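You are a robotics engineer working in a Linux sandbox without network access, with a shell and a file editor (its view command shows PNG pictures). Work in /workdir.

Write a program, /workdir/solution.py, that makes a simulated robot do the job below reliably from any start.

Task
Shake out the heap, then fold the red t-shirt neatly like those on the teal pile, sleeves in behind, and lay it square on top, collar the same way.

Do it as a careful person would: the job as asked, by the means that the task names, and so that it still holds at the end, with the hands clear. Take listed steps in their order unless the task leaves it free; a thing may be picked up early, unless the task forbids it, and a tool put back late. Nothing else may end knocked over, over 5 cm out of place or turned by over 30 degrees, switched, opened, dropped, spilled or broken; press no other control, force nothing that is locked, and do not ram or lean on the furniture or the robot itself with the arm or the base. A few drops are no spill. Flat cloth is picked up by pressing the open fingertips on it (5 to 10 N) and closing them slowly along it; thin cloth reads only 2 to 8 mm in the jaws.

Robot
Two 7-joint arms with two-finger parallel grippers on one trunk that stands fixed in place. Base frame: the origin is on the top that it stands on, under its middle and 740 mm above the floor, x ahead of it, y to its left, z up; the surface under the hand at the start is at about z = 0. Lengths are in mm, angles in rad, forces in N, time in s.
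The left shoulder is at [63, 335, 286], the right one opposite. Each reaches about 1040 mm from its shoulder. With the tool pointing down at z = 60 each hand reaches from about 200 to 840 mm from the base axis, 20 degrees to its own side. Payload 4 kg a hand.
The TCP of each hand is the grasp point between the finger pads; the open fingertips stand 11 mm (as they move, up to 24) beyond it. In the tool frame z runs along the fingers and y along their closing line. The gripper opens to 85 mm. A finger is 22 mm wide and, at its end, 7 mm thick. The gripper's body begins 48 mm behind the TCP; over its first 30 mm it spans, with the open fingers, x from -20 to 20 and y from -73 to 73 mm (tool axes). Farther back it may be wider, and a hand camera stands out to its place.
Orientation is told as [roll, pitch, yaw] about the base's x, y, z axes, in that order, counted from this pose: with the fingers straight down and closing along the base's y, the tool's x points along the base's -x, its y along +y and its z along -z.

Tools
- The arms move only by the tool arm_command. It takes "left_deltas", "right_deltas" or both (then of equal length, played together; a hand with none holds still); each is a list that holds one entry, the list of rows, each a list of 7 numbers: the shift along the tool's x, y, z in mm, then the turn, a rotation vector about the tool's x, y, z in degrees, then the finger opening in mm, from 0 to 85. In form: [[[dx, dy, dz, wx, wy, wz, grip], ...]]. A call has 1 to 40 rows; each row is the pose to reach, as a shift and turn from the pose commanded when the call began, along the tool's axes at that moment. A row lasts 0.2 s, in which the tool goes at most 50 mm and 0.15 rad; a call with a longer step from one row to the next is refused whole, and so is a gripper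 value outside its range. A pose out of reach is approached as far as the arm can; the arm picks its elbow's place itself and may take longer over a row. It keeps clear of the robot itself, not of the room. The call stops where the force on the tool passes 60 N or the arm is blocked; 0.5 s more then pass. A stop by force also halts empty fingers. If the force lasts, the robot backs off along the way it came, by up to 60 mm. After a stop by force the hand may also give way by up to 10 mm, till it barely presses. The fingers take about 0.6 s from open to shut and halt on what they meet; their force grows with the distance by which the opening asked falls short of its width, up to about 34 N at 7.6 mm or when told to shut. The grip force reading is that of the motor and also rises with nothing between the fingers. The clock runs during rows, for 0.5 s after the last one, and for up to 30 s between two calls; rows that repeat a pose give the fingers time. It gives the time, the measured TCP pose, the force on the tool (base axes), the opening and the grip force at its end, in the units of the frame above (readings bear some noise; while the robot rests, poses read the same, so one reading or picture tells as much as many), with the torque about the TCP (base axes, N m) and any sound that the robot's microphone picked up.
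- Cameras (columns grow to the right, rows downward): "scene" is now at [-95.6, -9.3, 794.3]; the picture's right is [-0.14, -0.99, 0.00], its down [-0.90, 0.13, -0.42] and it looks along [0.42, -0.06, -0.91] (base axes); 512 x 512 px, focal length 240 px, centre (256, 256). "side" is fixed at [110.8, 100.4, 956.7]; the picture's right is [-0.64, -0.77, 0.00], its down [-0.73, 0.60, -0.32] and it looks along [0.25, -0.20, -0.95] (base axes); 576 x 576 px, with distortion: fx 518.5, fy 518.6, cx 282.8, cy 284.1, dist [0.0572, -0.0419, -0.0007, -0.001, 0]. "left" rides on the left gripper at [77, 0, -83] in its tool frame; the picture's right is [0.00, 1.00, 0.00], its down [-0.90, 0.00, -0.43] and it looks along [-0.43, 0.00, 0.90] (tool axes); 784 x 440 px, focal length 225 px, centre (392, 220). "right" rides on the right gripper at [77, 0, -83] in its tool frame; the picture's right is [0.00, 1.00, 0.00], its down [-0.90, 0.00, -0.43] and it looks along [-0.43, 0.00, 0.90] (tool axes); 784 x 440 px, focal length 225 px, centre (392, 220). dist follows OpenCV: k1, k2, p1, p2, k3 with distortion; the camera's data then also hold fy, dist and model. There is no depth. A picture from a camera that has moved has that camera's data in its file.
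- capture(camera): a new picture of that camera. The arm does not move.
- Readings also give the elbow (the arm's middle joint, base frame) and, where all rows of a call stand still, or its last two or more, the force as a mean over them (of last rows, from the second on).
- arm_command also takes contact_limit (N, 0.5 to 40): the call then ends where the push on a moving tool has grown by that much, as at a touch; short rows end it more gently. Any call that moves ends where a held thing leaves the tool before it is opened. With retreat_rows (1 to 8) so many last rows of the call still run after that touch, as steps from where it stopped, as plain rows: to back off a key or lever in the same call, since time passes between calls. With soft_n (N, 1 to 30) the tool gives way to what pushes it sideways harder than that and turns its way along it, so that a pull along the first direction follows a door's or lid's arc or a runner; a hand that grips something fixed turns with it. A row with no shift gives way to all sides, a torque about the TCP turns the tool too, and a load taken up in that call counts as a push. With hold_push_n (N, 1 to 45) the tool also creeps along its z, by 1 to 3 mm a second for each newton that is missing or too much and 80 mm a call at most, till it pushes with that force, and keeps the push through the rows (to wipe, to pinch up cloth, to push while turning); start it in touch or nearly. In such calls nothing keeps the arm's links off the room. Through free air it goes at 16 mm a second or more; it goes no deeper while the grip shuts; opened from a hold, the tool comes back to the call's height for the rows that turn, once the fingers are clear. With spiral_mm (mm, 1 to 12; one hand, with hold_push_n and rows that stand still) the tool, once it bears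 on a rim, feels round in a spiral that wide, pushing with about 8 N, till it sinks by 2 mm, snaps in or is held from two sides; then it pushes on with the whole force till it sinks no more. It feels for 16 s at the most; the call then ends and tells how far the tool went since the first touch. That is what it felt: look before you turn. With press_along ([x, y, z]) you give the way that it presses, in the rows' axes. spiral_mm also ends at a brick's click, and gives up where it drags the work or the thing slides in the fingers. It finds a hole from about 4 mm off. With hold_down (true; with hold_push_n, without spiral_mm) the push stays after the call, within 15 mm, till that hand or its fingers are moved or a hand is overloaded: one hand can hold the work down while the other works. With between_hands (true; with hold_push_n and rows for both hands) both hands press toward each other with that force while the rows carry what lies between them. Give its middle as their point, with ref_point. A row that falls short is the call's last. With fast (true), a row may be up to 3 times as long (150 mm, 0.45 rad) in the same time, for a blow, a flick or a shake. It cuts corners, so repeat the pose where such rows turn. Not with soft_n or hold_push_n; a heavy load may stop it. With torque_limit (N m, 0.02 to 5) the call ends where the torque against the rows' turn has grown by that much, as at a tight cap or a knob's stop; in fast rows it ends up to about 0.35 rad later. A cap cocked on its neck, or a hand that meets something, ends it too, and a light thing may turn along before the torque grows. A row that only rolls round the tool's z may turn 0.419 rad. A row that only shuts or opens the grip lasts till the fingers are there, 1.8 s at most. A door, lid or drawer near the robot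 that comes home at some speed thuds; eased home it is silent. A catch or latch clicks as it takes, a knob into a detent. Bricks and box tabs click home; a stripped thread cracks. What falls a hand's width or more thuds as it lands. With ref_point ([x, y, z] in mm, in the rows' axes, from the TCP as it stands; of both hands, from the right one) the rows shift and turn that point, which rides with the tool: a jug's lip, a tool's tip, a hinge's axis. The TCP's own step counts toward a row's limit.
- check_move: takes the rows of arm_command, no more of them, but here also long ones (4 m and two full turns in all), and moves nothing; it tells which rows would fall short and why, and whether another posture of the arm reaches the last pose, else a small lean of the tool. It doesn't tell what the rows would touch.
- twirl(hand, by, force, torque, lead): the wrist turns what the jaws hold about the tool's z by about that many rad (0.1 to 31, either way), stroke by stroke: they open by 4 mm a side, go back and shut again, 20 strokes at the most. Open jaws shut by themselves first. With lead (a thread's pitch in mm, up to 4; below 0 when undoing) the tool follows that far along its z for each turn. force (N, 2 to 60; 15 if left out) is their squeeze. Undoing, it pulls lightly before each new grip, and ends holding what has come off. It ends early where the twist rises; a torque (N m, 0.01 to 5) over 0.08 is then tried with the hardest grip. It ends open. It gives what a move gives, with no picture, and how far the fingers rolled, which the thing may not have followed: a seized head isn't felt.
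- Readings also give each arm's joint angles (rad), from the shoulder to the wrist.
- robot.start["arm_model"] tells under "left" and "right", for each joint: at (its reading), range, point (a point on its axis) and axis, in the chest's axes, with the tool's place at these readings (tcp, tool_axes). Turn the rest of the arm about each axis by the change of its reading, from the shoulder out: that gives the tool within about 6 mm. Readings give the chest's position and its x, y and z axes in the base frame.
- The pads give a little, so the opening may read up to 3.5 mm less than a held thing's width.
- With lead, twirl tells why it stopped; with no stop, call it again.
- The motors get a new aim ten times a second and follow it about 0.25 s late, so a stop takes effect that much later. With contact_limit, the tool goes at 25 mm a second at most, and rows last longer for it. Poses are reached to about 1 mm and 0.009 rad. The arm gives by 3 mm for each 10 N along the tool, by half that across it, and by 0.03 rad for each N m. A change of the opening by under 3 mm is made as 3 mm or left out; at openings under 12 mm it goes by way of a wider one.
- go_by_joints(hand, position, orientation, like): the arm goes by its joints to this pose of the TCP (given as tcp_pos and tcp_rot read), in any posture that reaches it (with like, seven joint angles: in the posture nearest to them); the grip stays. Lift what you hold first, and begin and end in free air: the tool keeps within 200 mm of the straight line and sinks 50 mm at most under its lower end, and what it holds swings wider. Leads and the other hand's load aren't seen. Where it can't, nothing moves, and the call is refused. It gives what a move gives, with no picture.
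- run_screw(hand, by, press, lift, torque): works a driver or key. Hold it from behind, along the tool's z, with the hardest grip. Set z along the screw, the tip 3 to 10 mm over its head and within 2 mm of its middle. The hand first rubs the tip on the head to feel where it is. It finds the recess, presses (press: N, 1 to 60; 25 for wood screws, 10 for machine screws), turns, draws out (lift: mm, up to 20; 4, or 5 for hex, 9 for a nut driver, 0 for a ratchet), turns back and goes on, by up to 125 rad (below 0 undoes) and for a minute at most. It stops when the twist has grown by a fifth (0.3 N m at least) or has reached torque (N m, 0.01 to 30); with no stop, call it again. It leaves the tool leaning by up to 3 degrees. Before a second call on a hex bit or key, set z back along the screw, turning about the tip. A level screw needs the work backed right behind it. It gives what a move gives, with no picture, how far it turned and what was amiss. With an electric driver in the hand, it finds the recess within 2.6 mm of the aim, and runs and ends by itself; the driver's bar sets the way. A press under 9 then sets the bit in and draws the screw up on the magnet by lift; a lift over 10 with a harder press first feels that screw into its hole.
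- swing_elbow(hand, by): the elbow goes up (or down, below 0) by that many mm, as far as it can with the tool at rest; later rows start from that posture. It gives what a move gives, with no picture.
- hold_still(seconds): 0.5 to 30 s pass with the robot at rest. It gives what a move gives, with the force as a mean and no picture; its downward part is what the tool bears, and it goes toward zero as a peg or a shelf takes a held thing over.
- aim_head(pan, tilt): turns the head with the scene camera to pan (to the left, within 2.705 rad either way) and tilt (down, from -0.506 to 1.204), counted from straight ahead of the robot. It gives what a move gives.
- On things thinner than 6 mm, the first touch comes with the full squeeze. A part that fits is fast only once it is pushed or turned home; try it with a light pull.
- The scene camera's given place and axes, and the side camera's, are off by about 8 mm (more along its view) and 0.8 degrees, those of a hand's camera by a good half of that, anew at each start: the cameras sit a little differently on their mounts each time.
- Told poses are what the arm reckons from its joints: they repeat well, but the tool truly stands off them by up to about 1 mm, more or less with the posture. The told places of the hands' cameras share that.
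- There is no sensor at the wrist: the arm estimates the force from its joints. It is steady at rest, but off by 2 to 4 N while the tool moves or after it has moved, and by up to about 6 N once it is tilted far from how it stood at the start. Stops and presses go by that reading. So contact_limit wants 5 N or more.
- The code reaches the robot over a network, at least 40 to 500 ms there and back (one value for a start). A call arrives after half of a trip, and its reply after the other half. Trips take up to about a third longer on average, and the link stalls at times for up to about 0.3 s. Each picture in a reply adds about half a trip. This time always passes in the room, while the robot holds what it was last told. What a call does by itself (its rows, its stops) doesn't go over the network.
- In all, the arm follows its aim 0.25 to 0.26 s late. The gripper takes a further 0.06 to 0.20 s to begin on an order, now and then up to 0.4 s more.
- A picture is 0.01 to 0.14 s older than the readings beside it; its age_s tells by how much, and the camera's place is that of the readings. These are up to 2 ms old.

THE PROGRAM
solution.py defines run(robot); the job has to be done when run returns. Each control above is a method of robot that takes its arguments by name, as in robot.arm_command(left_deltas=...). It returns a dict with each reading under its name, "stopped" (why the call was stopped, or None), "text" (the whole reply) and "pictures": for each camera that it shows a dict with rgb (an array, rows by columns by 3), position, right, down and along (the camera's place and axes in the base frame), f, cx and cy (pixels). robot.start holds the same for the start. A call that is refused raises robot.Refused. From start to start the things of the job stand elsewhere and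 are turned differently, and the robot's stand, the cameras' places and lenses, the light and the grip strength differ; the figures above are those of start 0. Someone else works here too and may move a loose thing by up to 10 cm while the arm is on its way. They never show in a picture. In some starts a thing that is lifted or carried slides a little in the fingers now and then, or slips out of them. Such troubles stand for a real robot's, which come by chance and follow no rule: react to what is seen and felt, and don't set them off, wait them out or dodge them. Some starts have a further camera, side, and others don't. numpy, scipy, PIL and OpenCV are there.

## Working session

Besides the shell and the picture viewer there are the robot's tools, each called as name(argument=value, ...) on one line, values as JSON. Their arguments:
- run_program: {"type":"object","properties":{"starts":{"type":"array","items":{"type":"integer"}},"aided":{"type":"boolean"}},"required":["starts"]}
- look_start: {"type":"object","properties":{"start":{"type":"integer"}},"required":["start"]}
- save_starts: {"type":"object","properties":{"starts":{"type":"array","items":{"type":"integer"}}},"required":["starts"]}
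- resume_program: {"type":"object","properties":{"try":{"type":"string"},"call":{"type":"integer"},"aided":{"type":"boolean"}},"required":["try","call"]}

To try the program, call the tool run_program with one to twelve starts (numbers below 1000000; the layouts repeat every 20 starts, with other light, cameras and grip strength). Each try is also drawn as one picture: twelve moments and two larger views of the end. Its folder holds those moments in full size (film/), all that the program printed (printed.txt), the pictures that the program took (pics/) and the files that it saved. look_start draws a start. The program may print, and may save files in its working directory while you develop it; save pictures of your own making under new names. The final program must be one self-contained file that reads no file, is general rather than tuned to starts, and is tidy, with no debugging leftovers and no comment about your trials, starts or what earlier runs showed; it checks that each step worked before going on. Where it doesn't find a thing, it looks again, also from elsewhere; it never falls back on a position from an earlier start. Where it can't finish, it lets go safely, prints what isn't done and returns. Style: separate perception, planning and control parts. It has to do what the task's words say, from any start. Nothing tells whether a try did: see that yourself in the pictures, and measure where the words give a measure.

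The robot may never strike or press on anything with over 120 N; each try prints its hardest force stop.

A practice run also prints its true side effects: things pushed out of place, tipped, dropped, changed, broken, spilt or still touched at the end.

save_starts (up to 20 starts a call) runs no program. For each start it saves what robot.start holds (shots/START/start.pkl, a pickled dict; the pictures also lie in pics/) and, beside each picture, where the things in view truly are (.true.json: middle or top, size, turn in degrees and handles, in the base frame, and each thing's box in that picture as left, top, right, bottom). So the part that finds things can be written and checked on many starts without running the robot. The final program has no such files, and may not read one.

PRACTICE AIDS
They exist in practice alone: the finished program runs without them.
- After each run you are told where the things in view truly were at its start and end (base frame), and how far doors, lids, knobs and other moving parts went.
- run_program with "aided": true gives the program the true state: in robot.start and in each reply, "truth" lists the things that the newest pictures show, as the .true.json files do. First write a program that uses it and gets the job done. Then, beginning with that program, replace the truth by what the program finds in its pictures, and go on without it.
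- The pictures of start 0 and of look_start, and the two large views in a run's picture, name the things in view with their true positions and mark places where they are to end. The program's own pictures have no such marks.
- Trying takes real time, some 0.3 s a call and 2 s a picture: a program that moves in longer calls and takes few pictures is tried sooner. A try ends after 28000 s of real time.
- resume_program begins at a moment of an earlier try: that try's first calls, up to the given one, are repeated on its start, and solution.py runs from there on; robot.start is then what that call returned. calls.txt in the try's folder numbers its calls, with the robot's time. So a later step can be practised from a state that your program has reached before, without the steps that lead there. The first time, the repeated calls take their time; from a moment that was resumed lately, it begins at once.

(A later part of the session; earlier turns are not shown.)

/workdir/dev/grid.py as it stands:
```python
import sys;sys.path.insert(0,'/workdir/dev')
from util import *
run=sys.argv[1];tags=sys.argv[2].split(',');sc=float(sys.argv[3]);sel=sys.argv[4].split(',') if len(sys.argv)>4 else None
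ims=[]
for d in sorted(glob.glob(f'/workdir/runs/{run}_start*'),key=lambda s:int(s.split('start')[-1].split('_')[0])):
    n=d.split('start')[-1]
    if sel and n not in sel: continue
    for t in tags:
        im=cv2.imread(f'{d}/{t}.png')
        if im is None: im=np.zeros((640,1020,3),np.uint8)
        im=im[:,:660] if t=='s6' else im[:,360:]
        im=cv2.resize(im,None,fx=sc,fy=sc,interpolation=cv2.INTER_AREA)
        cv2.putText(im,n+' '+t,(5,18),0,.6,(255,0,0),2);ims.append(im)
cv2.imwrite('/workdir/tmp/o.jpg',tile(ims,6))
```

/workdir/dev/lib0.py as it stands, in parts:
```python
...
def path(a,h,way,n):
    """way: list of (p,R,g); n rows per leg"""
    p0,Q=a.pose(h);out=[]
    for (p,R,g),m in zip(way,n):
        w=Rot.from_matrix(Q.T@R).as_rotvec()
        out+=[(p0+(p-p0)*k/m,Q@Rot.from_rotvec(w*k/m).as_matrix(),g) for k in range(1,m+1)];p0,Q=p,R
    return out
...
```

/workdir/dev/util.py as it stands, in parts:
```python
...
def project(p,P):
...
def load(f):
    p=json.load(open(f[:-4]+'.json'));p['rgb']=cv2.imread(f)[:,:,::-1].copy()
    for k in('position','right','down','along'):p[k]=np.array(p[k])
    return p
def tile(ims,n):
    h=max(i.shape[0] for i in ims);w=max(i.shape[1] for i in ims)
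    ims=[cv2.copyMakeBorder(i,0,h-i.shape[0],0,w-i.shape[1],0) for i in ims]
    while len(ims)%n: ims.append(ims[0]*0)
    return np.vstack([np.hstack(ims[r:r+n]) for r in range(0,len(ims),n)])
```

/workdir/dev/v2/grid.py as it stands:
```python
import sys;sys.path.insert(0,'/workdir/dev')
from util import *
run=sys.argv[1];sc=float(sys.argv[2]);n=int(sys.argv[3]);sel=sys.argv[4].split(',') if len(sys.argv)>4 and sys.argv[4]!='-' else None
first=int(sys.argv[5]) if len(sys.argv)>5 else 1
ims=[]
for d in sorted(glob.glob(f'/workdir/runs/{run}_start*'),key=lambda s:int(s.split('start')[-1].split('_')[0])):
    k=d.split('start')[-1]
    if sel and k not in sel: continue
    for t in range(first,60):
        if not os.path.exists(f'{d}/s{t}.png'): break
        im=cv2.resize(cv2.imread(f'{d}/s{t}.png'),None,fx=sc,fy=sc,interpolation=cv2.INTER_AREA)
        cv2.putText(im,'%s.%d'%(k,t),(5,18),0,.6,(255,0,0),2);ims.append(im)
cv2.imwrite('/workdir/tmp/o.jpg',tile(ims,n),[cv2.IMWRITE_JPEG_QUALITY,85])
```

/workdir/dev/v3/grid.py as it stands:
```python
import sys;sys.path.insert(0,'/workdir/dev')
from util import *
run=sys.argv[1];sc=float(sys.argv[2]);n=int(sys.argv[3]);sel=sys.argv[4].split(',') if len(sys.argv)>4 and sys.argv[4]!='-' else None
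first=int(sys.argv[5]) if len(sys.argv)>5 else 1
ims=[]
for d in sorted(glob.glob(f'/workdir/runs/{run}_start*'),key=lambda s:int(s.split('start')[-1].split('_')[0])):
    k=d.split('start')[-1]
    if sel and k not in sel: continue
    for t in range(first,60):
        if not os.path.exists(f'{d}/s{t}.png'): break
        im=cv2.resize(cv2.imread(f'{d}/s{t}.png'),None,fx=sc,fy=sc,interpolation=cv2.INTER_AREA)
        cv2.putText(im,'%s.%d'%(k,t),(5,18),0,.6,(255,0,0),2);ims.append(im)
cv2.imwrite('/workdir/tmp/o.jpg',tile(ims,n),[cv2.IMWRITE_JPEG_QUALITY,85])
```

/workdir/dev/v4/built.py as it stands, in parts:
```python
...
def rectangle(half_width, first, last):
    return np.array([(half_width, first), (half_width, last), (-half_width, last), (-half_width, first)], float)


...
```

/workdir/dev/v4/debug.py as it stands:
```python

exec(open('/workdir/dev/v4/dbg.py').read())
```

```bash
cd /workdir; python3 dev/v3/grid.py 023 .36 9 0,3,4,7,10,17 && echo ok; for n in 0 3 4 7 10 17; do echo == $n; grep -E '^(GESTURE|CHECK|TROUBLE|MISAL|CRASH)|STOPPED|REFUSED' runs/023_start$n/log.txt | cut -c1-170; done
```

```text
ok
== 0
GESTURE draw #8 r cost 2 motion 2 grips [[243.0, -126.0]] to [520.  -5.] 90
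GESTURE stretch #21 lr cost 3 motion 1 grips [[540.0, 276.0], [498.0, -119.0]] to [445. -80.] -180
GESTURE turn #36 lr cost 12 motion 8 grips [[334.0, 62.0], [323.0, -204.0]] to [436. 114.] 105
CHECK as_flat 01111 L 392 w 431 322 322 over 84 em [  1.1 155.8] sq 0.03 bot [  7.   5.   4.  -7. -10. -14.]
GESTURE spread #51 lr cost 8 motion 7 grips [[553.0, 246.0], [302.0, 196.0]] to [420. -15.] -90
CHECK as_flat 11111 L 413 w 323 303 303 over 42 em [ -0.7 145.8] sq -0.01 bot [-2. -1. -1. -1. -0. -1.]
GESTURE first side #66 lr cost 16 motion 12 grips [[517.0, 179.0], [527.0, -168.0]] to [476. -86.] -165
CHECK as_half 1111 L 422 w 311 247 247 over 85 em None sq 0.00 bot [  -2.   -1.   -0.   -0.   -1. -244.]
GESTURE second side #79 rl cost 0 motion 0 grips [[602.0, -205.0], [306.0, -194.0]] to [469. -46.] -167
CHECK as_strip 1111 L 424 w 189 185 179 over 5 em None sq 0.00 bot [-350. -350.    1.   -0. -177. -177.]
GESTURE cross fold #92 rl cost 12 motion 12 grips [[650.0, -49.0], [613.0, 93.0]] to [354. -46.] 14
CHECK as_bundle 11111 L 215 w 181 181 181 over 4 em [ 10.5 140.5] sq 0.00 bot [ -6.  -6.  -1.  -7. -12. -12.]
GESTURE stack #109 rl cost 20 motion 16 grips [[278.0, 19.0], [395.0, 50.0]] to [342. 458.] 13
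   REFUSED go_by_joints it found no way there; nothing moved
TROUBLE the shirt did not stay neat and square
== 3
GESTURE draw #8 l cost 10 motion 10 grips [[129.0, 26.0]] to [481. 165.] -105
GESTURE stretch #22 lr cost 3 motion 1 grips [[516.0, 295.0], [412.0, -96.0]] to [445. -80.] -180
GESTURE hem #37 lr cost 14 motion 9 grips [[302.0, 28.0], [320.0, -237.0]] to [448. -87.] 60
CHECK as_flat 11111 L 432 w 376 314 313 over 40 em [ -8.7 161.1] sq 0.01 bot [ 1.  1.  2. -2. -2. -6.]
GESTURE first side #52 lr cost 24 motion 18 grips [[609.0, -7.0], [425.0, -322.0]] to [ 480. -126.] -180
CHECK as_half 1111 L 434 w 304 246 242 over 87 em None sq 0.00 bot [-235.    1.   -1.    0.    2. -131.]
GESTURE second side #65 rl cost 0 motion 0 grips [[561.0, -270.0], [271.0, -182.0]] to [472. -79.] 179
CHECK as_strip 1111 L 430 w 183 182 184 over 8 em None sq 0.00 bot [-380. -380.   -1.    3.  -50.  -50.]
GESTURE cross fold #78 rl cost 7 motion 7 grips [[654.0, -127.0], [658.0, 15.0]] to [359. -56.] 0
CHECK as_bundle 11111 L 233 w 178 186 186 over 3 em [  6.6 151. ] sq 0.00 bot [-5. -5. -0. -1. -6. -6.]
GESTURE stack #95 rl cost 16 motion 10 grips [[268.0, 16.0], [407.0, 27.0]] to [334. 429.] 21
   REFUSED go_by_joints it found no way there; nothing moved
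TROUBLE the shirt did not stay neat and square
== 4
GESTURE draw #8 r cost 2 motion 2 grips [[241.0, -126.0]] to [520.  -5.] 90
GESTURE stretch #21 lr cost 3 motion 1 grips [[531.0, 285.0], [451.0, -122.0]] to [445.  80.] -180
GESTURE corners #36 lr cost 16 motion 13 grips [[619.0, 266.0], [331.0, 222.0]] to [420. -15.] -90
GESTURE turn #51 lr cost 27 motion 10 grips [[252.0, 208.0], [217.0, -46.0]] to [427.  28.] 150
GESTURE corners #66 rl cost 19 motion 8 grips [[683.0, 40.0], [444.0, 230.0]] to [426.  16.] -165
CHECK as_flat 11011 L 436 w 426 320 315 over 89 em [  0.5 161.2] sq -0.00 bot [-30. -16.  -0.  -1.  -1.  -1.]
GESTURE spread #81 lr cost 8 motion 7 grips [[498.0, 223.0], [277.0, 95.0]] to [420. -15.] -90
CHECK as_flat 11111 L 428 w 309 319 317 over 15 em [ -0.4 151.9] sq 0.02 bot [ 1.  1.  1. -5. -5. -7.]
GESTURE first side #96 lr cost 18 motion 13 grips [[525.0, 191.0], [521.0, -164.0]] to [480.  34.] -180
CHECK as_half 1111 L 434 w 314 253 254 over 87 em None sq 0.00 bot [-3. -4. -4.  2.  3.  1.]
GESTURE second side #109 lr cost 0 motion 0 grips [[571.0, -121.0], [276.0, -35.0]] to [481.  73.] 179
CHECK as_strip 1111 L 432 w 186 188 186 over 7 em None sq 0.00 bot [-388. -388.   -2.    5.  -99.  -99.]
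GESTURE cross fold #122 rl cost 14 motion 14 grips [[665.0, 24.0], [665.0, 170.0]] to [368. 100.] -1
CHECK as_bundle 11111 L 223 w 194 192 192 over 2 em [ 12.7 154.4] sq 0.00 bot [-74. -74.  -5.  -3.  -8.  -8.]
GESTURE stack #138 rl cost 17 motion 16 grips [[312.0, 184.0], [441.0, 186.0]] to [343. 446.] 9
   REFUSED go_by_joints it found no way there; nothing moved
CHECK as_bundle 11111 L 224 w 202 189 189 over 6 em [ 15.6 152.9] sq -0.00 bot [-106. -100.   -0.   -1.  -98. -166.]
MISALIGN 18 Box(frame=array([347.3, 453. ,   0.2]), size=array([196.1, 224.4])) Box(frame=array([343.2, 446.2,   0.1]), size=array([177.3, 218. ]))
== 7
GESTURE draw #8 r cost 2 motion 2 grips [[239.0, -128.0]] to [520.  -5.] 90
GESTURE stretch #21 lr cost 3 motion 1 grips [[555.0, 305.0], [600.0, -126.0]] to [445. -80.] -180
GESTURE spread #36 lr cost 8 motion 6 grips [[496.0, 121.0], [318.0, -63.0]] to [420.  15.] 90
CHECK as_flat 11111 L 430 w 315 312 312 over 25 em [ -2.9 158.1] sq -0.00 bot [ -1.  -1.  -1.  -6. -10.  -7.]
GESTURE first side #51 rl cost 23 motion 18 grips [[523.0, -177.0], [525.0, 186.0]] to [480. 126.] -180
CHECK as_half 1111 L 434 w 307 253 244 over 87 em None sq 0.00 bot [-68.  -7.  -2.   7.   8.   7.]
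GESTURE second side #65 lr cost 0 motion 0 grips [[577.0, 272.0], [292.0, 183.0]] to [485.  78.] 180
CHECK as_strip 1111 L 432 w 178 178 176 over 7 em None sq 0.00 bot [-207. -207.    2.    6.  -18.  -18.]
GESTURE cross fold #78 rl cost 13 motion 13 grips [[662.0, -22.0], [670.0, 115.0]] to [369.  53.] -1
CHECK as_bundle 11111 L 228 w 182 190 190 over 3 em [ -6.2 155.7] sq 0.00 bot [-17. -17.  -5.  -2. -10. -10.]
GESTURE stack #94 rl cost 6 motion 5 grips [[304.0, 134.0], [438.0, 140.0]] to [345. 374.] 28
   REFUSED go_by_joints it found no way there; nothing moved
CHECK as_bundle 11111 L 228 w 184 188 187 over 3 em [  1.9 155.3] sq 0.00 bot [-42. -42.  -3.   2. -50. -50.]
MISALIGN 12 Box(frame=array([347.4, 372.5,   0.5]), size=array([186.3, 228.2])) Box(frame=array([345.1, 374.1,   0.5]), size=array([176.1, 217.7]))
== 10
GESTURE draw #8 r cost 2 motion 2 grips [[237.0, -137.0]] to [520.  -5.] 90
GESTURE stretch #21 lr cost 3 motion 1 grips [[511.0, 265.0], [602.0, -173.0]] to [445. -80.] -180
GESTURE spread #36 lr cost 8 motion 7 grips [[544.0, 119.0], [345.0, -42.0]] to [420.  -5.] 90
CHECK as_flat 11111 L 429 w 327 312 313 over 41 em [  4.5 154.7] sq 0.01 bot [ 2.  2.  1. -1. -4. -5.]
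GESTURE first side #51 rl cost 16 motion 11 grips [[515.0, -202.0], [530.0, 158.0]] to [448. -27.] 120
CHECK as_half 1111 L 441 w 305 251 249 over 88 em None sq 0.00 bot [-5. -5. -3.  4.  3. -3.]
GESTURE second side #64 rl cost 2 motion 2 grips [[612.0, -39.0], [393.0, 174.0]] to [396. -52.] 120
CHECK as_strip 1111 L 443 w 180 178 170 over 4 em None sq 0.00 bot [-179. -179.   -0.   -0. -382. -382.]
GESTURE cross fold #77 rl cost 9 motion 9 grips [[403.0, -258.0], [526.0, -195.0]] to [314.  34.] -60
CHECK as_bundle 11111 L 217 w 176 177 177 over 3 em [ -2.3 152.9] sq 0.00 bot [-12. -12.  -3.   1.  -3.  -3.]
GESTURE stack #94 lr cost 9 motion 7 grips [[358.0, 123.0], [421.0, 18.0]] to [350. 335.] -20
CHECK as_bundle 11111 L 217 w 180 167 168 over 4 em [  4.8 153.9] sq 0.00 bot [-150. -150.   -2.   -1. -113. -113.]
MISALIGN 7 Box(frame=array([351.3, 333.9,  -0.3]), size=array([177.4, 216.6])) Box(frame=array([350.3, 335.5,  -0.4]), size=array([174.4, 214.6]))
== 17
GESTURE draw #8 r cost 3 motion 3 grips [[133.0, 38.0]] to [ 500. -125.] 90
GESTURE stretch #21 lr cost 3 motion 1 grips [[519.0, 122.0], [468.0, -256.0]] to [445. -60.] -180
GESTURE corners #36 lr cost 19 motion 17 grips [[580.0, 134.0], [350.0, -99.0]] to [420. -15.] -90
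GESTURE turn #55 rl cost 13 motion 11 grips [[356.0, -84.0], [605.0, -12.0]] to [420. -15.] -90
CHECK as_flat 11111 L 428 w 374 311 305 over 83 em [ -4.3 158. ] sq -0.01 bot [-0. -0. -2. -0.  2.  2.]
GESTURE spread #70 lr cost 8 motion 7 grips [[315.0, -159.0], [569.0, -132.0]] to [420.  15.] 90
CHECK as_flat 11111 L 431 w 333 320 318 over 40 em [ -2.2 152.5] sq -0.01 bot [1. 1. 1. 2. 3. 3.]
GESTURE first side #86 rl cost 22 motion 17 grips [[526.0, -193.0], [523.0, 178.0]] to [480. 126.] -180
CHECK as_half 1111 L 442 w 311 261 262 over 84 em None sq 0.00 bot [-0. -1.  1. -1.  5.  3.]
GESTURE second side #100 lr cost 0 motion 0 grips [[584.0, 273.0], [284.0, 200.0]] to [485.  81.] 179
CHECK as_strip 1111 L 444 w 184 184 180 over 5 em None sq 0.00 bot [-191. -191.    3.    4. -381. -381.]
GESTURE cross fold #113 rl cost 10 motion 10 grips [[671.0, -28.0], [677.0, 116.0]] to [368.  51.] -1
CHECK as_bundle 11111 L 220 w 198 196 196 over 2 em [ -2.4 161.5] sq 0.00 bot [-18. -18.  -2.  -4. -57. -59.]
GESTURE stack #129 rl cost 17 motion 17 grips [[330.0, 140.0], [456.0, 136.0]] to [355. 419.] -26
CHECK as_bundle 11111 L 223 w 195 189 189 over 3 em [  5.6 163.7] sq 0.00 bot [ -84.  -84.   -0.   -3. -158. -158.]
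MISALIGN 16 Box(frame=array([358.6, 425.5,  -0.4]), size=array([193.4, 222.9])) Box(frame=array([355. , 418.6,  -0.5]), size=array([180.7, 222.9]))
```

View /workdir/tmp/o.jpg

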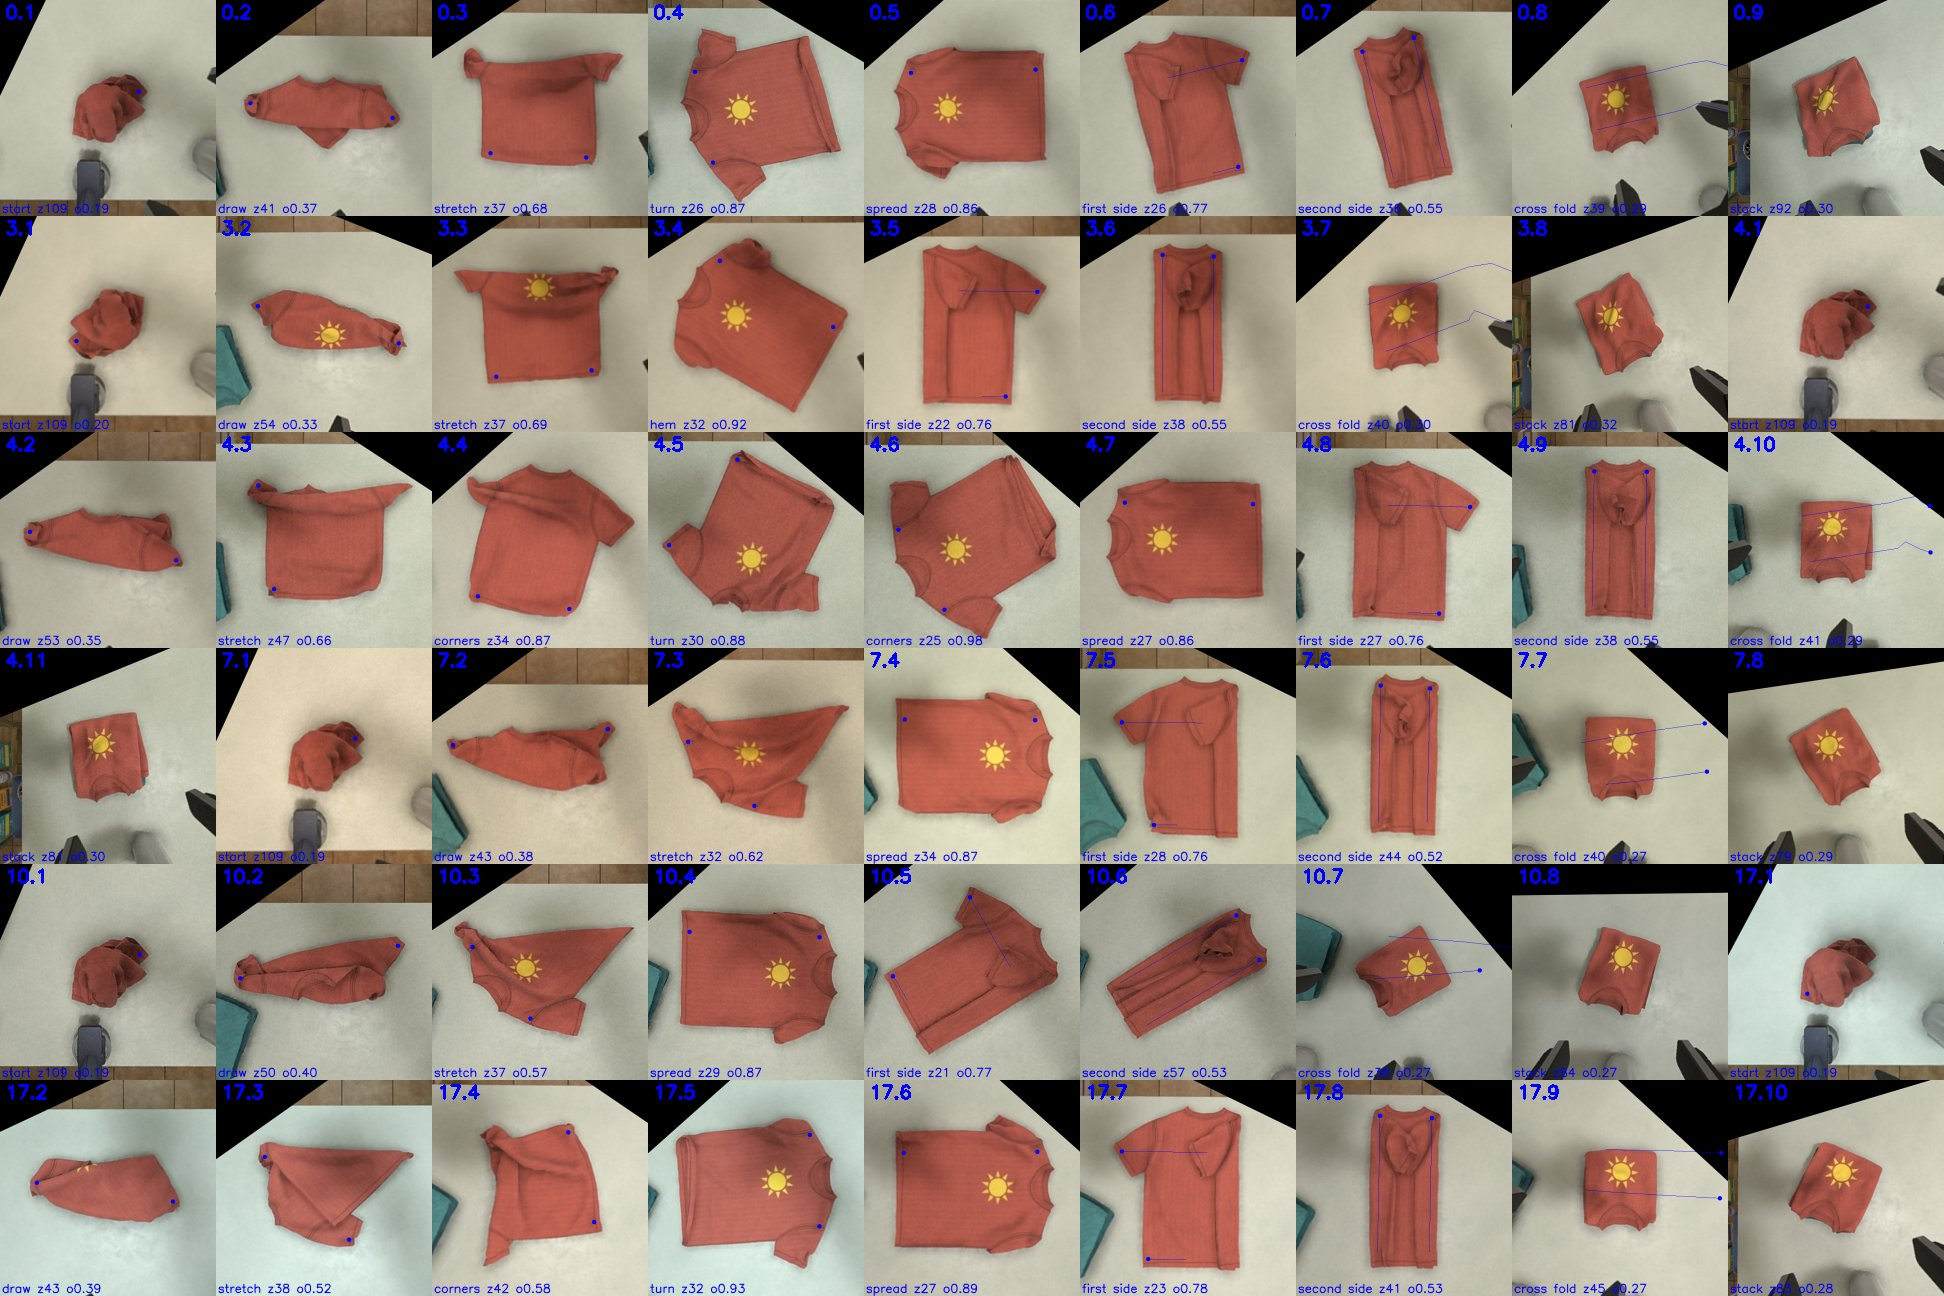

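```bash
cd /workdir; python3 dev/v3/grid.py 023 .33 10 1,13,2,8,9,11 && echo ok; for n in 1 13 2 8 9 11; do echo == $n; grep -E '^(GESTURE|CHECK|TROUBLE|MISAL|CRASH)|STOPPED|REFUSED' runs/023_start$n/log.txt | sed 's/ bot .*//' | cut -c1-170; done
```

```text
ok
== 1
GESTURE draw #11 r cost 2 motion 2 grips [[409.0, 180.0]] to [520.  -5.] 90
GESTURE stretch #25 lr cost 3 motion 1 grips [[518.0, 257.0], [464.0, -187.0]] to [445. -80.] -180
GESTURE spread #40 lr cost 8 motion 7 grips [[520.0, 110.0], [338.0, -70.0]] to [420.  15.] 90
CHECK as_flat 11111 L 429 w 340 320 320 over 50 em [ -8.6 153.6] sq 0.01
GESTURE first side #55 rl cost 13 motion 9 grips [[519.0, -188.0], [522.0, 177.0]] to [396.  -6.] 15
CHECK as_half 1111 L 429 w 298 257 259 over 76 em None sq 0.00
GESTURE second side #68 rl cost 0 motion 0 grips [[347.0, -163.0], [604.0, -25.0]] to [386.  36.] 15
CHECK as_strip 1111 L 438 w 189 192 191 over 4 em None sq 0.00
GESTURE cross fold #81 lr cost 10 motion 10 grips [[182.0, 85.0], [221.0, -52.0]] to [493.  95.] -165
CHECK as_bundle 11111 L 238 w 195 199 199 over 2 em [-14.3 161.1] sq 0.00
GESTURE stack #98 rl cost 23 motion 17 grips [[591.0, 28.0], [453.0, -12.0]] to [ 298. -349.] 161
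CHECK as_bundle 11111 L 227 w 188 186 186 over 3 em [ -8.4 154.2] sq 0.00
MISALIGN 21 Box(frame=array([ 290.1, -346.1,    2.9]), size=array([187.2, 227.2])) Box(frame=array([ 297.6, -348.9,    2.8]), size=array([174.7, 214.4]))
TROUBLE the hands cannot reach the shirt
== 13
GESTURE draw #8 r cost 2 motion 2 grips [[511.0, -83.0]] to [520.  -5.] 90
GESTURE stretch #22 lr cost 3 motion 1 grips [[544.0, 259.0], [516.0, -171.0]] to [445. -80.] -180
GESTURE spread #37 lr cost 8 motion 6 grips [[530.0, 90.0], [337.0, -79.0]] to [420.  15.] 90
CHECK as_flat 11111 L 417 w 325 311 313 over 41 em [ -2.3 148.5] sq 0.01
GESTURE first side #52 rl cost 12 motion 8 grips [[521.0, -180.0], [512.0, 168.0]] to [396.  -6.] 15
CHECK as_half 1111 L 418 w 292 238 245 over 77 em None sq 0.00
GESTURE second side #65 rl cost 0 motion 0 grips [[341.0, -161.0], [596.0, -24.0]] to [386.  33.] 15
CHECK as_strip 1111 L 430 w 200 191 187 over 10 em None sq 0.00
GESTURE cross fold #78 lr cost 5 motion 5 grips [[186.0, 87.0], [234.0, -65.0]] to [488.  86.] -166
CHECK as_bundle 11111 L 212 w 194 200 200 over 5 em [-19.6 157.4] sq 0.00
GESTURE stack #95 rl cost 30 motion 22 grips [[560.0, 18.0], [448.0, -20.0]] to [ 290. -423.] 171
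CHECK as_bundle 11110 L 203 w 207 189 193 over 10 em [ -7.9 151.7] sq 0.00
TROUBLE the shirt did not stay neat and square
== 2
GESTURE draw #8 r cost 3 motion 3 grips [[355.0, 94.0]] to [ 261. -405.] 105
GESTURE stretch #22 lr cost 7 motion 3 grips [[172.0, -165.0], [339.0, -496.0]] to [387.  12.] -150
GESTURE turn #37 lr cost 33 motion 8 grips [[191.0, 132.0], [333.0, -98.0]] to [372.  33.] 120
GESTURE spread #52 lr cost 13 motion 5 grips [[381.0, 181.0], [175.0, 29.0]] to [336.  34.] 105
GESTURE turn #67 lr cost 25 motion 8 grips [[423.0, 236.0], [161.0, 170.0]] to [372.  33.] 120
CHECK as_flat 01111 L 406 w 414 317 315 over 75 em [  1.7 154.8] sq -0.01
GESTURE spread #82 lr cost 13 motion 6 grips [[431.0, 216.0], [204.0, 98.0]] to [356.  34.] 105
CHECK as_flat 11111 L 415 w 316 309 312 over 36 em [  2.2 143.7] sq 0.02
GESTURE first side #97 rl cost 36 motion 18 grips [[311.0, -172.0], [232.0, 170.0]] to [360.  66.] 0
CHECK as_half 1111 L 430 w 304 256 258 over 77 em None sq -0.00
GESTURE second side #111 lr cost 2 motion 2 grips [[261.0, 208.0], [548.0, 138.0]] to [351.  24.] 0
CHECK as_strip 1111 L 427 w 184 185 178 over 5 em None sq 0.00
GESTURE cross fold #124 lr cost 4 motion 4 grips [[170.0, 63.0], [174.0, -75.0]] to [464.  -7.] 179
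TROUBLE the fingers hold no cloth
CHECK as_strip 1111 L 414 w 182 183 183 over 4 em None sq 0.00
GESTURE cross fold #137 lr cost 3 motion 3 grips [[167.0, 59.0], [181.0, -77.0]] to [453.  -7.] -180
CHECK as_bundle 11111 L 234 w 183 186 186 over 4 em [  5.8 142.8] sq 0.00
GESTURE stack #153 rl cost 66 motion 32 grips [[547.0, -86.0], [407.0, -88.0]] to [ 467. -314.] -116
CHECK as_bundle 11111 L 234 w 186 179 178 over 4 em [ 11.1 145.3] sq 0.00
MISALIGN 23 Box(frame=array([ 467.3, -322.2,   -1.9]), size=array([184.1, 233.7])) Box(frame=array([ 466.9, -314.2,   -2. ]), size=array([193.6, 215.8]))
TROUBLE the hands cannot reach the shirt
== 8
GESTURE draw #8 r cost 2 motion 2 grips [[355.0, 88.0]] to [ 261. -385.] 105
GESTURE stretch #22 lr cost 8 motion 2 grips [[174.0, -118.0], [294.0, -455.0]] to [386. -24.] -165
GESTURE draw #37 r cost 2 motion 2 grips [[418.0, -87.0]] to [ 261. -385.] 105
GESTURE draw #54 r cost 2 motion 2 grips [[294.0, -372.0]] to [ 259. -375.] -75
GESTURE stretch #68 lr cost 15 motion 5 grips [[157.0, -200.0], [336.0, -623.0]] to [367.  -8.] -150
GESTURE spread #83 lr cost 12 motion 6 grips [[340.0, -109.0], [595.0, -134.0]] to [336.  14.] 105
GESTURE hem #98 lr cost 18 motion 11 grips [[424.0, 176.0], [191.0, 145.0]] to [324. -14.] -75
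CHECK as_flat 11111 L 422 w 385 313 303 over 54 em [ -4.9 163.2] sq 0.00
GESTURE first side #114 rl cost 14 motion 9 grips [[452.0, -129.0], [359.0, 221.0]] to [380. -46.] 0
CHECK as_half 1111 L 437 w 294 241 239 over 86 em None sq 0.00
GESTURE second side #128 rl cost 1 motion 1 grips [[289.0, -178.0], [576.0, -91.0]] to [374.  10.] 1
   REFUSED go_by_joints it found no way there; nothing moved
CHECK as_strip 1111 L 427 w 177 171 170 over 4 em None sq 0.00
GESTURE cross fold #142 lr cost 3 motion 3 grips [[199.0, 99.0], [204.0, -38.0]] to [495.  25.] 179
CHECK as_bundle 11111 L 224 w 170 171 171 over 2 em [-13.3 152.5] sq 0.00
GESTURE stack #159 rl cost 158 motion 125 grips [[567.0, -52.0], [437.0, -52.0]] to [ 456. -312.] -115
   REFUSED go_by_joints it found no way there; nothing moved
   REFUSED go_by_joints it found no way there; nothing moved
   REFUSED go_by_joints it found no way there; nothing moved
   REFUSED go_by_joints it found no way there; nothing moved
   REFUSED go_by_joints it found no way there; nothing moved
   REFUSED go_by_joints it found no way there; nothing moved
TROUBLE the arms found no clear way
CHECK as_bundle 11111 L 224 w 171 171 171 over 2 em [-13.5 152.2] sq 0.00
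GESTURE stack #184 rl cost 156 motion 122 grips [[567.0, -53.0], [437.0, -52.0]] to [ 456. -312.] -115
   REFUSED go_by_joints it found no way there; nothing moved
   REFUSED go_by_joints it found no way there; nothing moved
   REFUSED go_by_joints it found no way there; nothing moved
   REFUSED go_by_joints it found no way there; nothing moved
   REFUSED go_by_joints it found no way there; nothing moved
   REFUSED go_by_joints it found no way there; nothing moved
TROUBLE the arms found no clear way
CHECK as_bundle 11111 L 224 w 171 170 171 over 2 em [-13.6 152.1] sq 0.00
GESTURE stack #209 rl cost 156 motion 123 grips [[567.0, -53.0], [437.0, -52.0]] to [ 456. -312.] -115
   REFUSED go_by_joints it found no way there; nothing moved
   REFUSED go_by_joints it found no way there; nothing moved
   REFUSED go_by_joints it found no way there; nothing moved
   REFUSED go_by_joints it found no way there; nothing moved
   REFUSED go_by_joints it found no way there; nothing moved
   REFUSED go_by_joints it found no way there; nothing moved
TROUBLE the arms found no clear way
CHECK as_bundle 11111 L 224 w 171 171 171 over 2 em [-13.1 152.1] sq 0.00
TROUBLE the shirt did not stay neat and square
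== 9
GESTURE draw #8 r cost 2 motion 2 grips [[152.0, 67.0]] to [ 259. -395.] -75
GESTURE stretch #22 lr cost 8 motion 5 grips [[291.0, -326.0], [352.0, -640.0]] to [380.  -5.] 90
GESTURE draw #40 r cost 3 motion 3 grips [[540.0, -157.0]] to [ 261. -405.] 105
GESTURE stretch #57 lr cost 15 motion 3 grips [[161.0, -145.0], [265.0, -450.0]] to [ 406. -104.] -165
GESTURE corners #72 rl cost 28 motion 13 grips [[586.0, -233.0], [532.0, 92.0]] to [372. -27.] 120
GESTURE spread #87 rl cost 12 motion 4 grips [[606.0, -76.0], [374.0, 40.0]] to [389. -71.] -135
GESTURE turn #102 lr cost 21 motion 10 grips [[180.0, -111.0], [368.0, -295.0]] to [372. -27.] 120
CHECK as_flat 11111 L 434 w 348 313 315 over 79 em [ -0.7 156. ] sq -0.06
GESTURE spread #117 lr cost 11 motion 7 grips [[416.0, 152.0], [195.0, 23.0]] to [364. -94.] -75
  #124 arm/perform cpu 0.0 real 37 clk 350.9 STOPPED stopped in row 17 (right hand): the held thing left the tool; the commanded pose is now the measured one l [522, -194
TROUBLE stopped in row 17 (right hand): the held thing left the tool; the commanded pose is now the measured one
GESTURE draw #134 r cost 2 motion 2 grips [[581.0, -242.0]] to [ 259. -395.] -75
TROUBLE the shirt does not lie flat
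== 11
GESTURE draw #8 r cost 3 motion 3 grips [[156.0, 133.0]] to [ 241. -365.] 105
GESTURE stretch #25 lr cost 6 motion 3 grips [[178.0, -126.0], [376.0, -515.0]] to [387.  12.] -150
GESTURE spread #40 lr cost 11 motion 6 grips [[338.0, 212.0], [272.0, -35.0]] to [356.  34.] 105
CHECK as_flat 11111 L 421 w 324 319 315 over 16 em [ -3.6 151.5] sq 0.03
GESTURE first side #55 rl cost 32 motion 16 grips [[300.0, -175.0], [231.0, 160.0]] to [360.  66.] 0
CHECK as_half 1111 L 435 w 318 266 266 over 75 em None sq 0.00
GESTURE second side #69 lr cost 2 motion 2 grips [[262.0, 211.0], [558.0, 142.0]] to [355.  24.] 0
CHECK as_strip 1111 L 433 w 180 181 178 over 6 em None sq 0.00
GESTURE cross fold #82 lr cost 4 motion 4 grips [[166.0, 55.0], [176.0, -81.0]] to [470. -12.] 180
TROUBLE the fingers hold no cloth
CHECK as_strip 1111 L 403 w 173 172 170 over 7 em None sq 0.00
GESTURE cross fold #95 lr cost 4 motion 4 grips [[169.0, 52.0], [192.0, -73.0]] to [451.  -2.] -179
CHECK as_bundle 11111 L 229 w 176 176 176 over 2 em [  1.8 142.1] sq 0.00
GESTURE stack #111 rl cost 144 motion 108 grips [[547.0, -75.0], [412.0, -81.0]] to [ 443. -303.] -123
TROUBLE the shirt did not stay neat and square
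```

View /workdir/tmp/o.jpg

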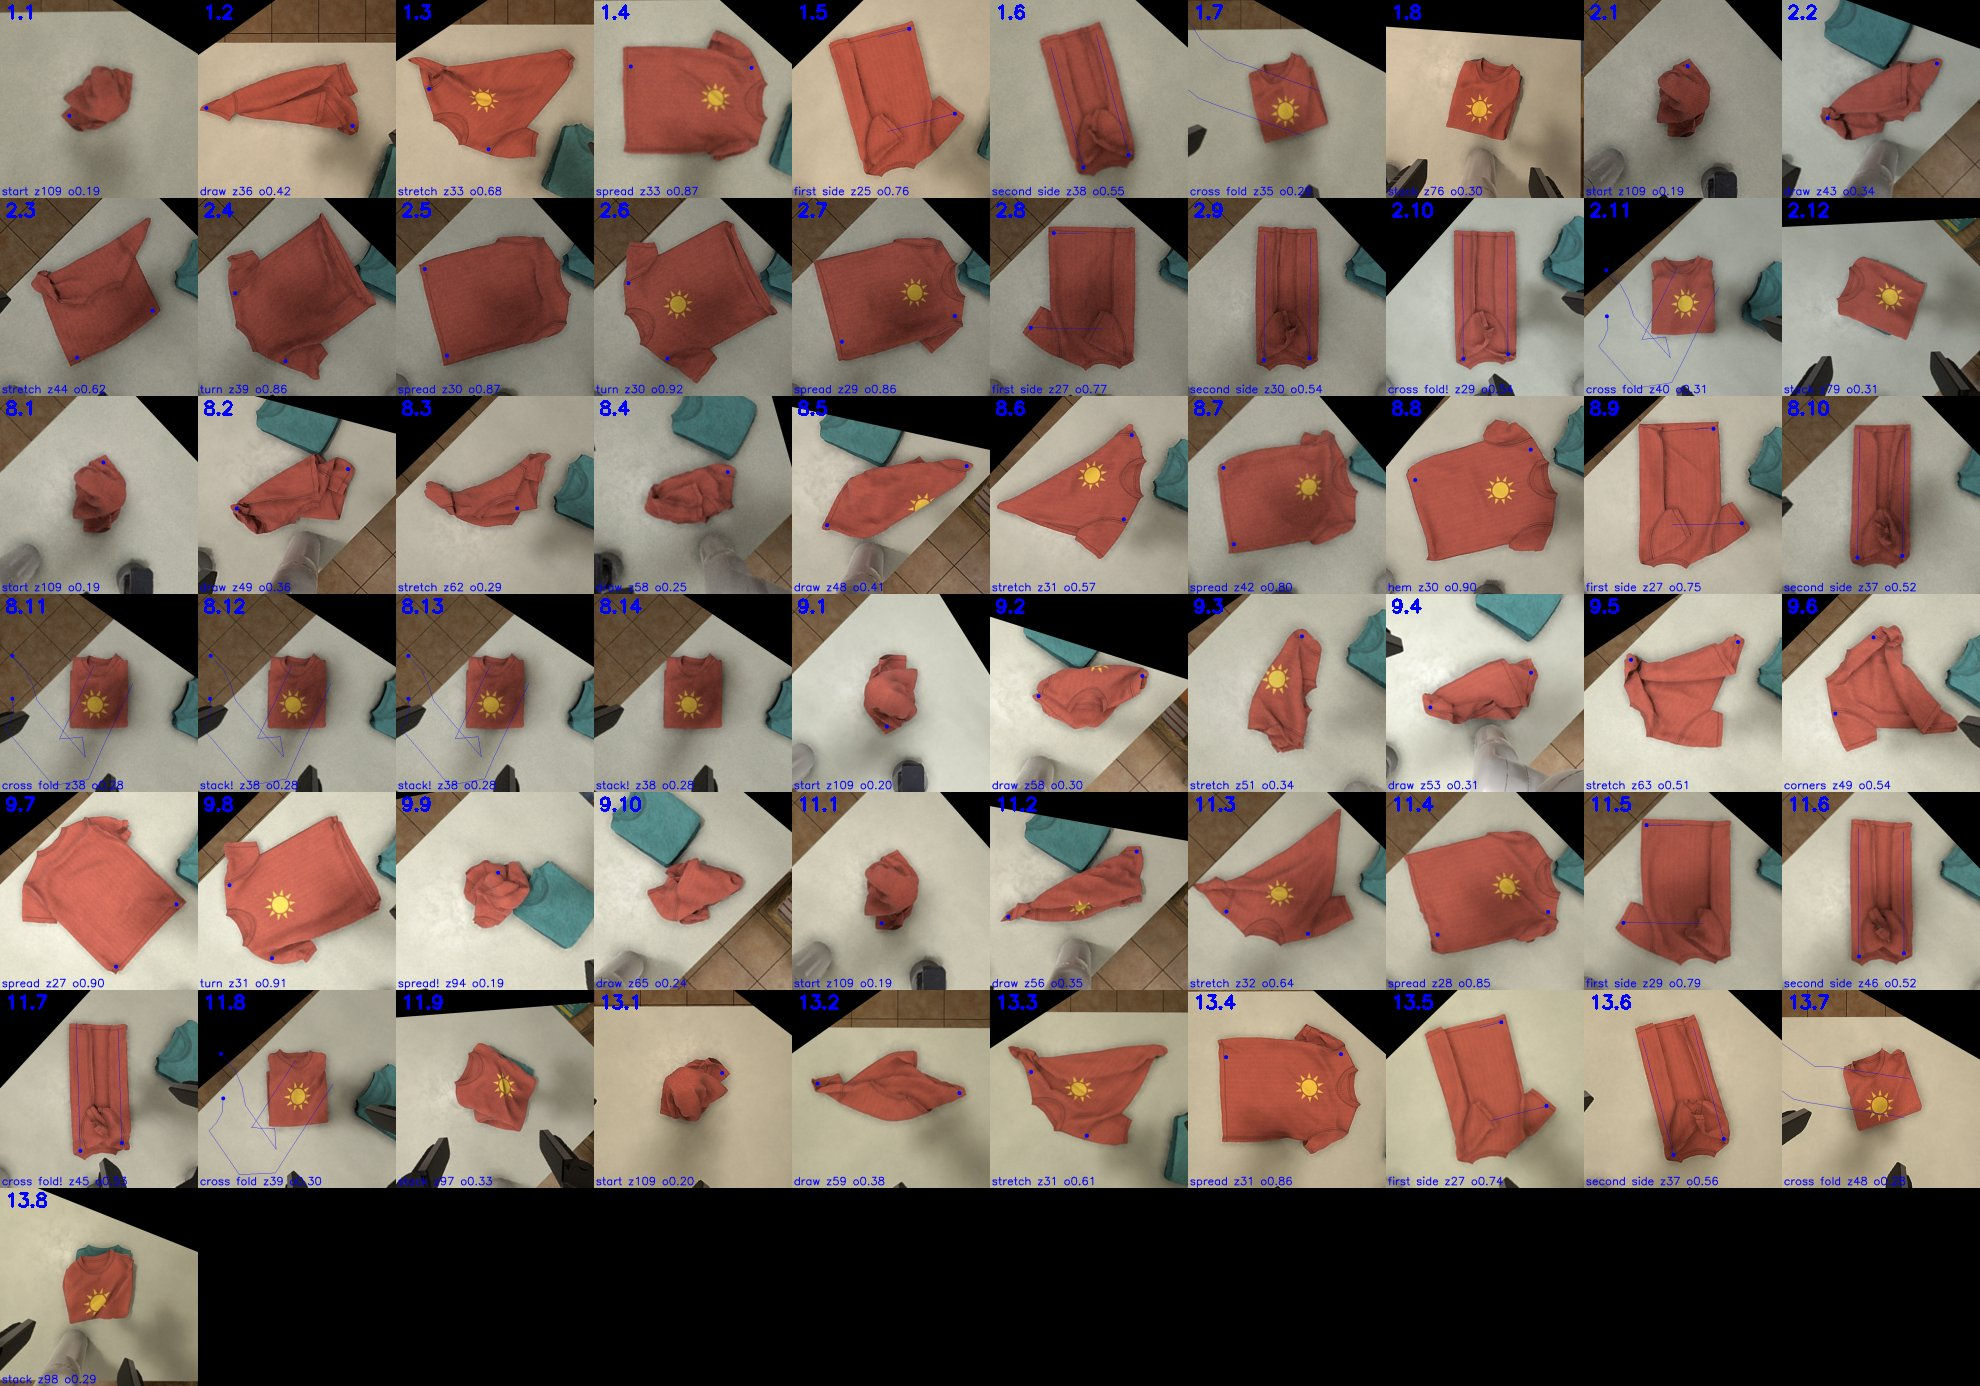

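```bash
cd /workdir; cat > dev/v4/ends.py <<'E'
import sys;sys.path.insert(0,'/workdir/dev')
from util import *
import re
run=sys.argv[1];k=int(sys.argv[2]) if len(sys.argv)>2 else 1;sel=sys.argv[3].split(',') if len(sys.argv)>3 else None
ims=[]
for d in sorted(glob.glob(f'/workdir/runs/{run}_start*'),key=lambda s:int(s.split('start')[-1].split('_')[0])):
    n=d.split('start')[-1]
    if sel and n not in sel: continue
    fs=sorted(glob.glob(d+'/s*.pkl'),key=lambda s:int(re.search(r's(\d+).pkl',s)[1]))
    for f in fs[-k:]:
        st=pickle.load(open(f,'rb'));c=st['centre'];a=st['angle'];u=np.array([np.cos(a),np.sin(a)]);v=np.array([-u[1],u[0]])
        if st['tag'].startswith('stack'): c=st['pile'][0][:2]
        I,J=np.meshgrid(np.arange(-160,160,1.),np.arange(-160,160,1.),indexing='ij');P=c+I[...,None]*u+J[...,None]*v
        im=cv2.remap(st['pic']['rgb'],(project(st['pic'],np.dstack([P,np.full(I.shape,st['level'])]))-.5).astype(np.float32),None,cv2.INTER_CUBIC)[:,:,::-1].copy()
        if st['tag'].startswith('stack'):
            w,l=(st['pile'][1]/2).astype(int);cv2.rectangle(im,(160-w,160-l),(160+w,160+l),(255,255,0),1)
        cv2.putText(im,'%s %s z%d'%(n,st['tag'],st['truth'].get('top_z',0)),(5,18),0,.6,(255,0,0),2);ims.append(im)
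cv2.imwrite('/workdir/tmp/o.jpg',tile(ims,6),[cv2.IMWRITE_JPEG_QUALITY,88])
E
python3 dev/v4/ends.py 023 2 0,3,4,7,10,17,1,13,2,11 && echo ok; for n in 0 3 4 7 10 17 1 13 2 11; do echo == $n; sed -n '/GESTURE stack/,$p' runs/023_start$n/log.txt | grep -E 'pinch|perform' | sed -n '3,5p' | cut -c1-150; done
```

```text
ok
== 0
  #114 arm/pinch cpu 0.0 real 47 clk 333.5  l [395, 49, 32] F[0, -2, 7] w3.6 r [276, 19, 32] F[0, -2, 8] w4.8
  #115 arm/pinch cpu 0.0 real 22 clk 334.7  l [394, 50, 36] F[-1, 0, 2] w3.3 r [276, 18, 35] F[0, -1, -1] w4.8
  #116 arm/perform cpu 0.0 real 99 clk 340.7  l [401, 554, 80] F[-2, -2, 2] w3.3 r [282, 505, 73] F[-2, -2, -3] w4.5
== 3
  #100 arm/pinch cpu 0.0 real 40 clk 320.2  l [407, 26, 32] F[0, 2, 7] w6.4 r [268, 16, 29] F[0, -1, 8] w5.2
  #101 arm/pinch cpu 0.0 real 25 clk 321.5  l [406, 26, 34] F[1, 0, 0] w6.4 r [268, 15, 32] F[0, 1, 1] w5.2
  #102 arm/perform cpu 0.0 real 96 clk 328.6  l [389, 535, 80] F[0, -2, 0] w6.0 r [259, 468, 77] F[1, 3, 1] w4.8
== 4
  #143 arm/pinch cpu 0.0 real 23 clk 462.9  l [441, 185, 32] F[-2, -2, 8] w3.6 r [311, 186, 33] F[-2, -1, 6] w5.2
  #144 arm/pinch cpu 0.0 real 28 clk 465.1  l [441, 186, 35] F[-1, 0, 1] w3.6 r [311, 185, 36] F[-1, 0, 1] w5.2
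  #145 arm/perform cpu 0.0 real 56 clk 470.0  l [413, 542, 79] F[-1, -3, 2] w3.6 r [285, 503, 77] F[0, -3, 3] w4.4
== 7
  #100 arm/pinch cpu 0.0 real 35 clk 289.1  l [438, 140, 32] F[-1, 1, 7] w4.4 r [304, 135, 33] F[2, -1, 6] w4.4
  #101 arm/pinch cpu 0.0 real 26 clk 290.3  l [438, 140, 36] F[0, 0, 1] w4.4 r [305, 134, 37] F[1, 0, 2] w4.4
  #102 arm/perform cpu 0.0 real 61 clk 293.6  l [384, 485, 80] F[0, -2, 2] w4.0 r [268, 406, 78] F[1, -1, 3] w4.0
== 10
  #99 arm/pinch cpu 0.0 real 37 clk 298.9  l [357, 125, 32] F[-3, -2, 8] w4.8 r [421, 19, 33] F[-2, 0, 7] w4.4
  #100 arm/pinch cpu 0.0 real 29 clk 300.2  l [357, 125, 35] F[-2, -2, 0] w4.8 r [420, 18, 36] F[-2, 1, 0] w4.4
  #101 arm/perform cpu 0.0 real 64 clk 303.5  l [335, 420, 79] F[2, -1, 0] w4.4 r [447, 368, 78] F[-1, -1, 0] w4.0
== 17
  #134 arm/pinch cpu 0.0 real 25 clk 383.8  l [457, 135, 33] F[1, 1, 7] w3.6 r [328, 140, 33] F[1, -2, 7] w6.0
  #135 arm/pinch cpu 0.0 real 16 clk 384.9  l [456, 136, 36] F[3, 0, 0] w3.6 r [328, 140, 35] F[2, -2, 3] w5.6
  #136 arm/perform cpu 0.0 real 47 clk 388.3  l [465, 457, 80] F[3, 1, 0] w3.6 r [347, 498, 76] F[0, -8, 4] w5.2
== 1
  #103 arm/pinch cpu 0.0 real 34 clk 315.8  l [451, -12, 34] F[-2, 1, 7] w3.9 r [594, 28, 34] F[-1, -2, 6] w6.0
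  #104 arm/pinch cpu 0.0 real 32 clk 317.3  l [450, -12, 37] F[-1, 1, 0] w3.9 r [593, 28, 37] F[0, -2, 3] w5.7
  #105 arm/perform cpu 0.0 real 124 clk 324.6  l [191, -391, 78] F[0, 1, 1] w3.6 r [324, -453, 77] F[0, -1, 2] w5.7
== 13
  #100 arm/pinch cpu 0.0 real 27 clk 315.6  l [446, -21, 34] F[0, -1, 6] w4.5 r [562, 20, 33] F[-2, 0, 6] w4.8
  #101 arm/pinch cpu 0.0 real 18 clk 316.8  l [445, -21, 37] F[0, -2, 1] w4.5 r [562, 19, 34] F[-2, 0, 1] w4.8
  #102 arm/perform cpu 0.0 real 117 clk 324.0  l [206, -481, 77] F[1, -1, 2] w4.5 r [316, -514, 77] F[-3, 1, -1] w4.5
== 2
  #158 arm/pinch cpu 0.0 real 28 clk 559.1  l [408, -89, 32] F[0, 2, 7] w3.2 r [550, -85, 29] F[0, 1, 7] w4.3
  #159 arm/pinch cpu 0.0 real 17 clk 560.7  l [407, -88, 35] F[-1, 0, 0] w3.2 r [548, -86, 31] F[0, 2, 1] w4.3
  #160 arm/perform cpu 0.0 real 103 clk 570.7  l [402, -374, 137] F[0, 2, 1] w3.2 r [474, -259, 136] F[0, 1, 0] w4.1
== 11
  #116 arm/pinch cpu 0.0 real 39 clk 371.5  l [411, -81, 32] F[0, 2, 8] w4.1 r [551, -73, 31] F[-2, -1, 7] w5.2
  #117 arm/pinch cpu 0.0 real 22 clk 372.9  l [410, -81, 35] F[0, 1, 1] w3.7 r [549, -74, 32] F[-2, -2, 1] w4.8
  #118 arm/perform cpu 0.0 real 149 clk 384.5  l [346, -338, 150] F[0, 0, 2] w3.7 r [427, -226, 147] F[-2, 0, 0] w4.8
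```

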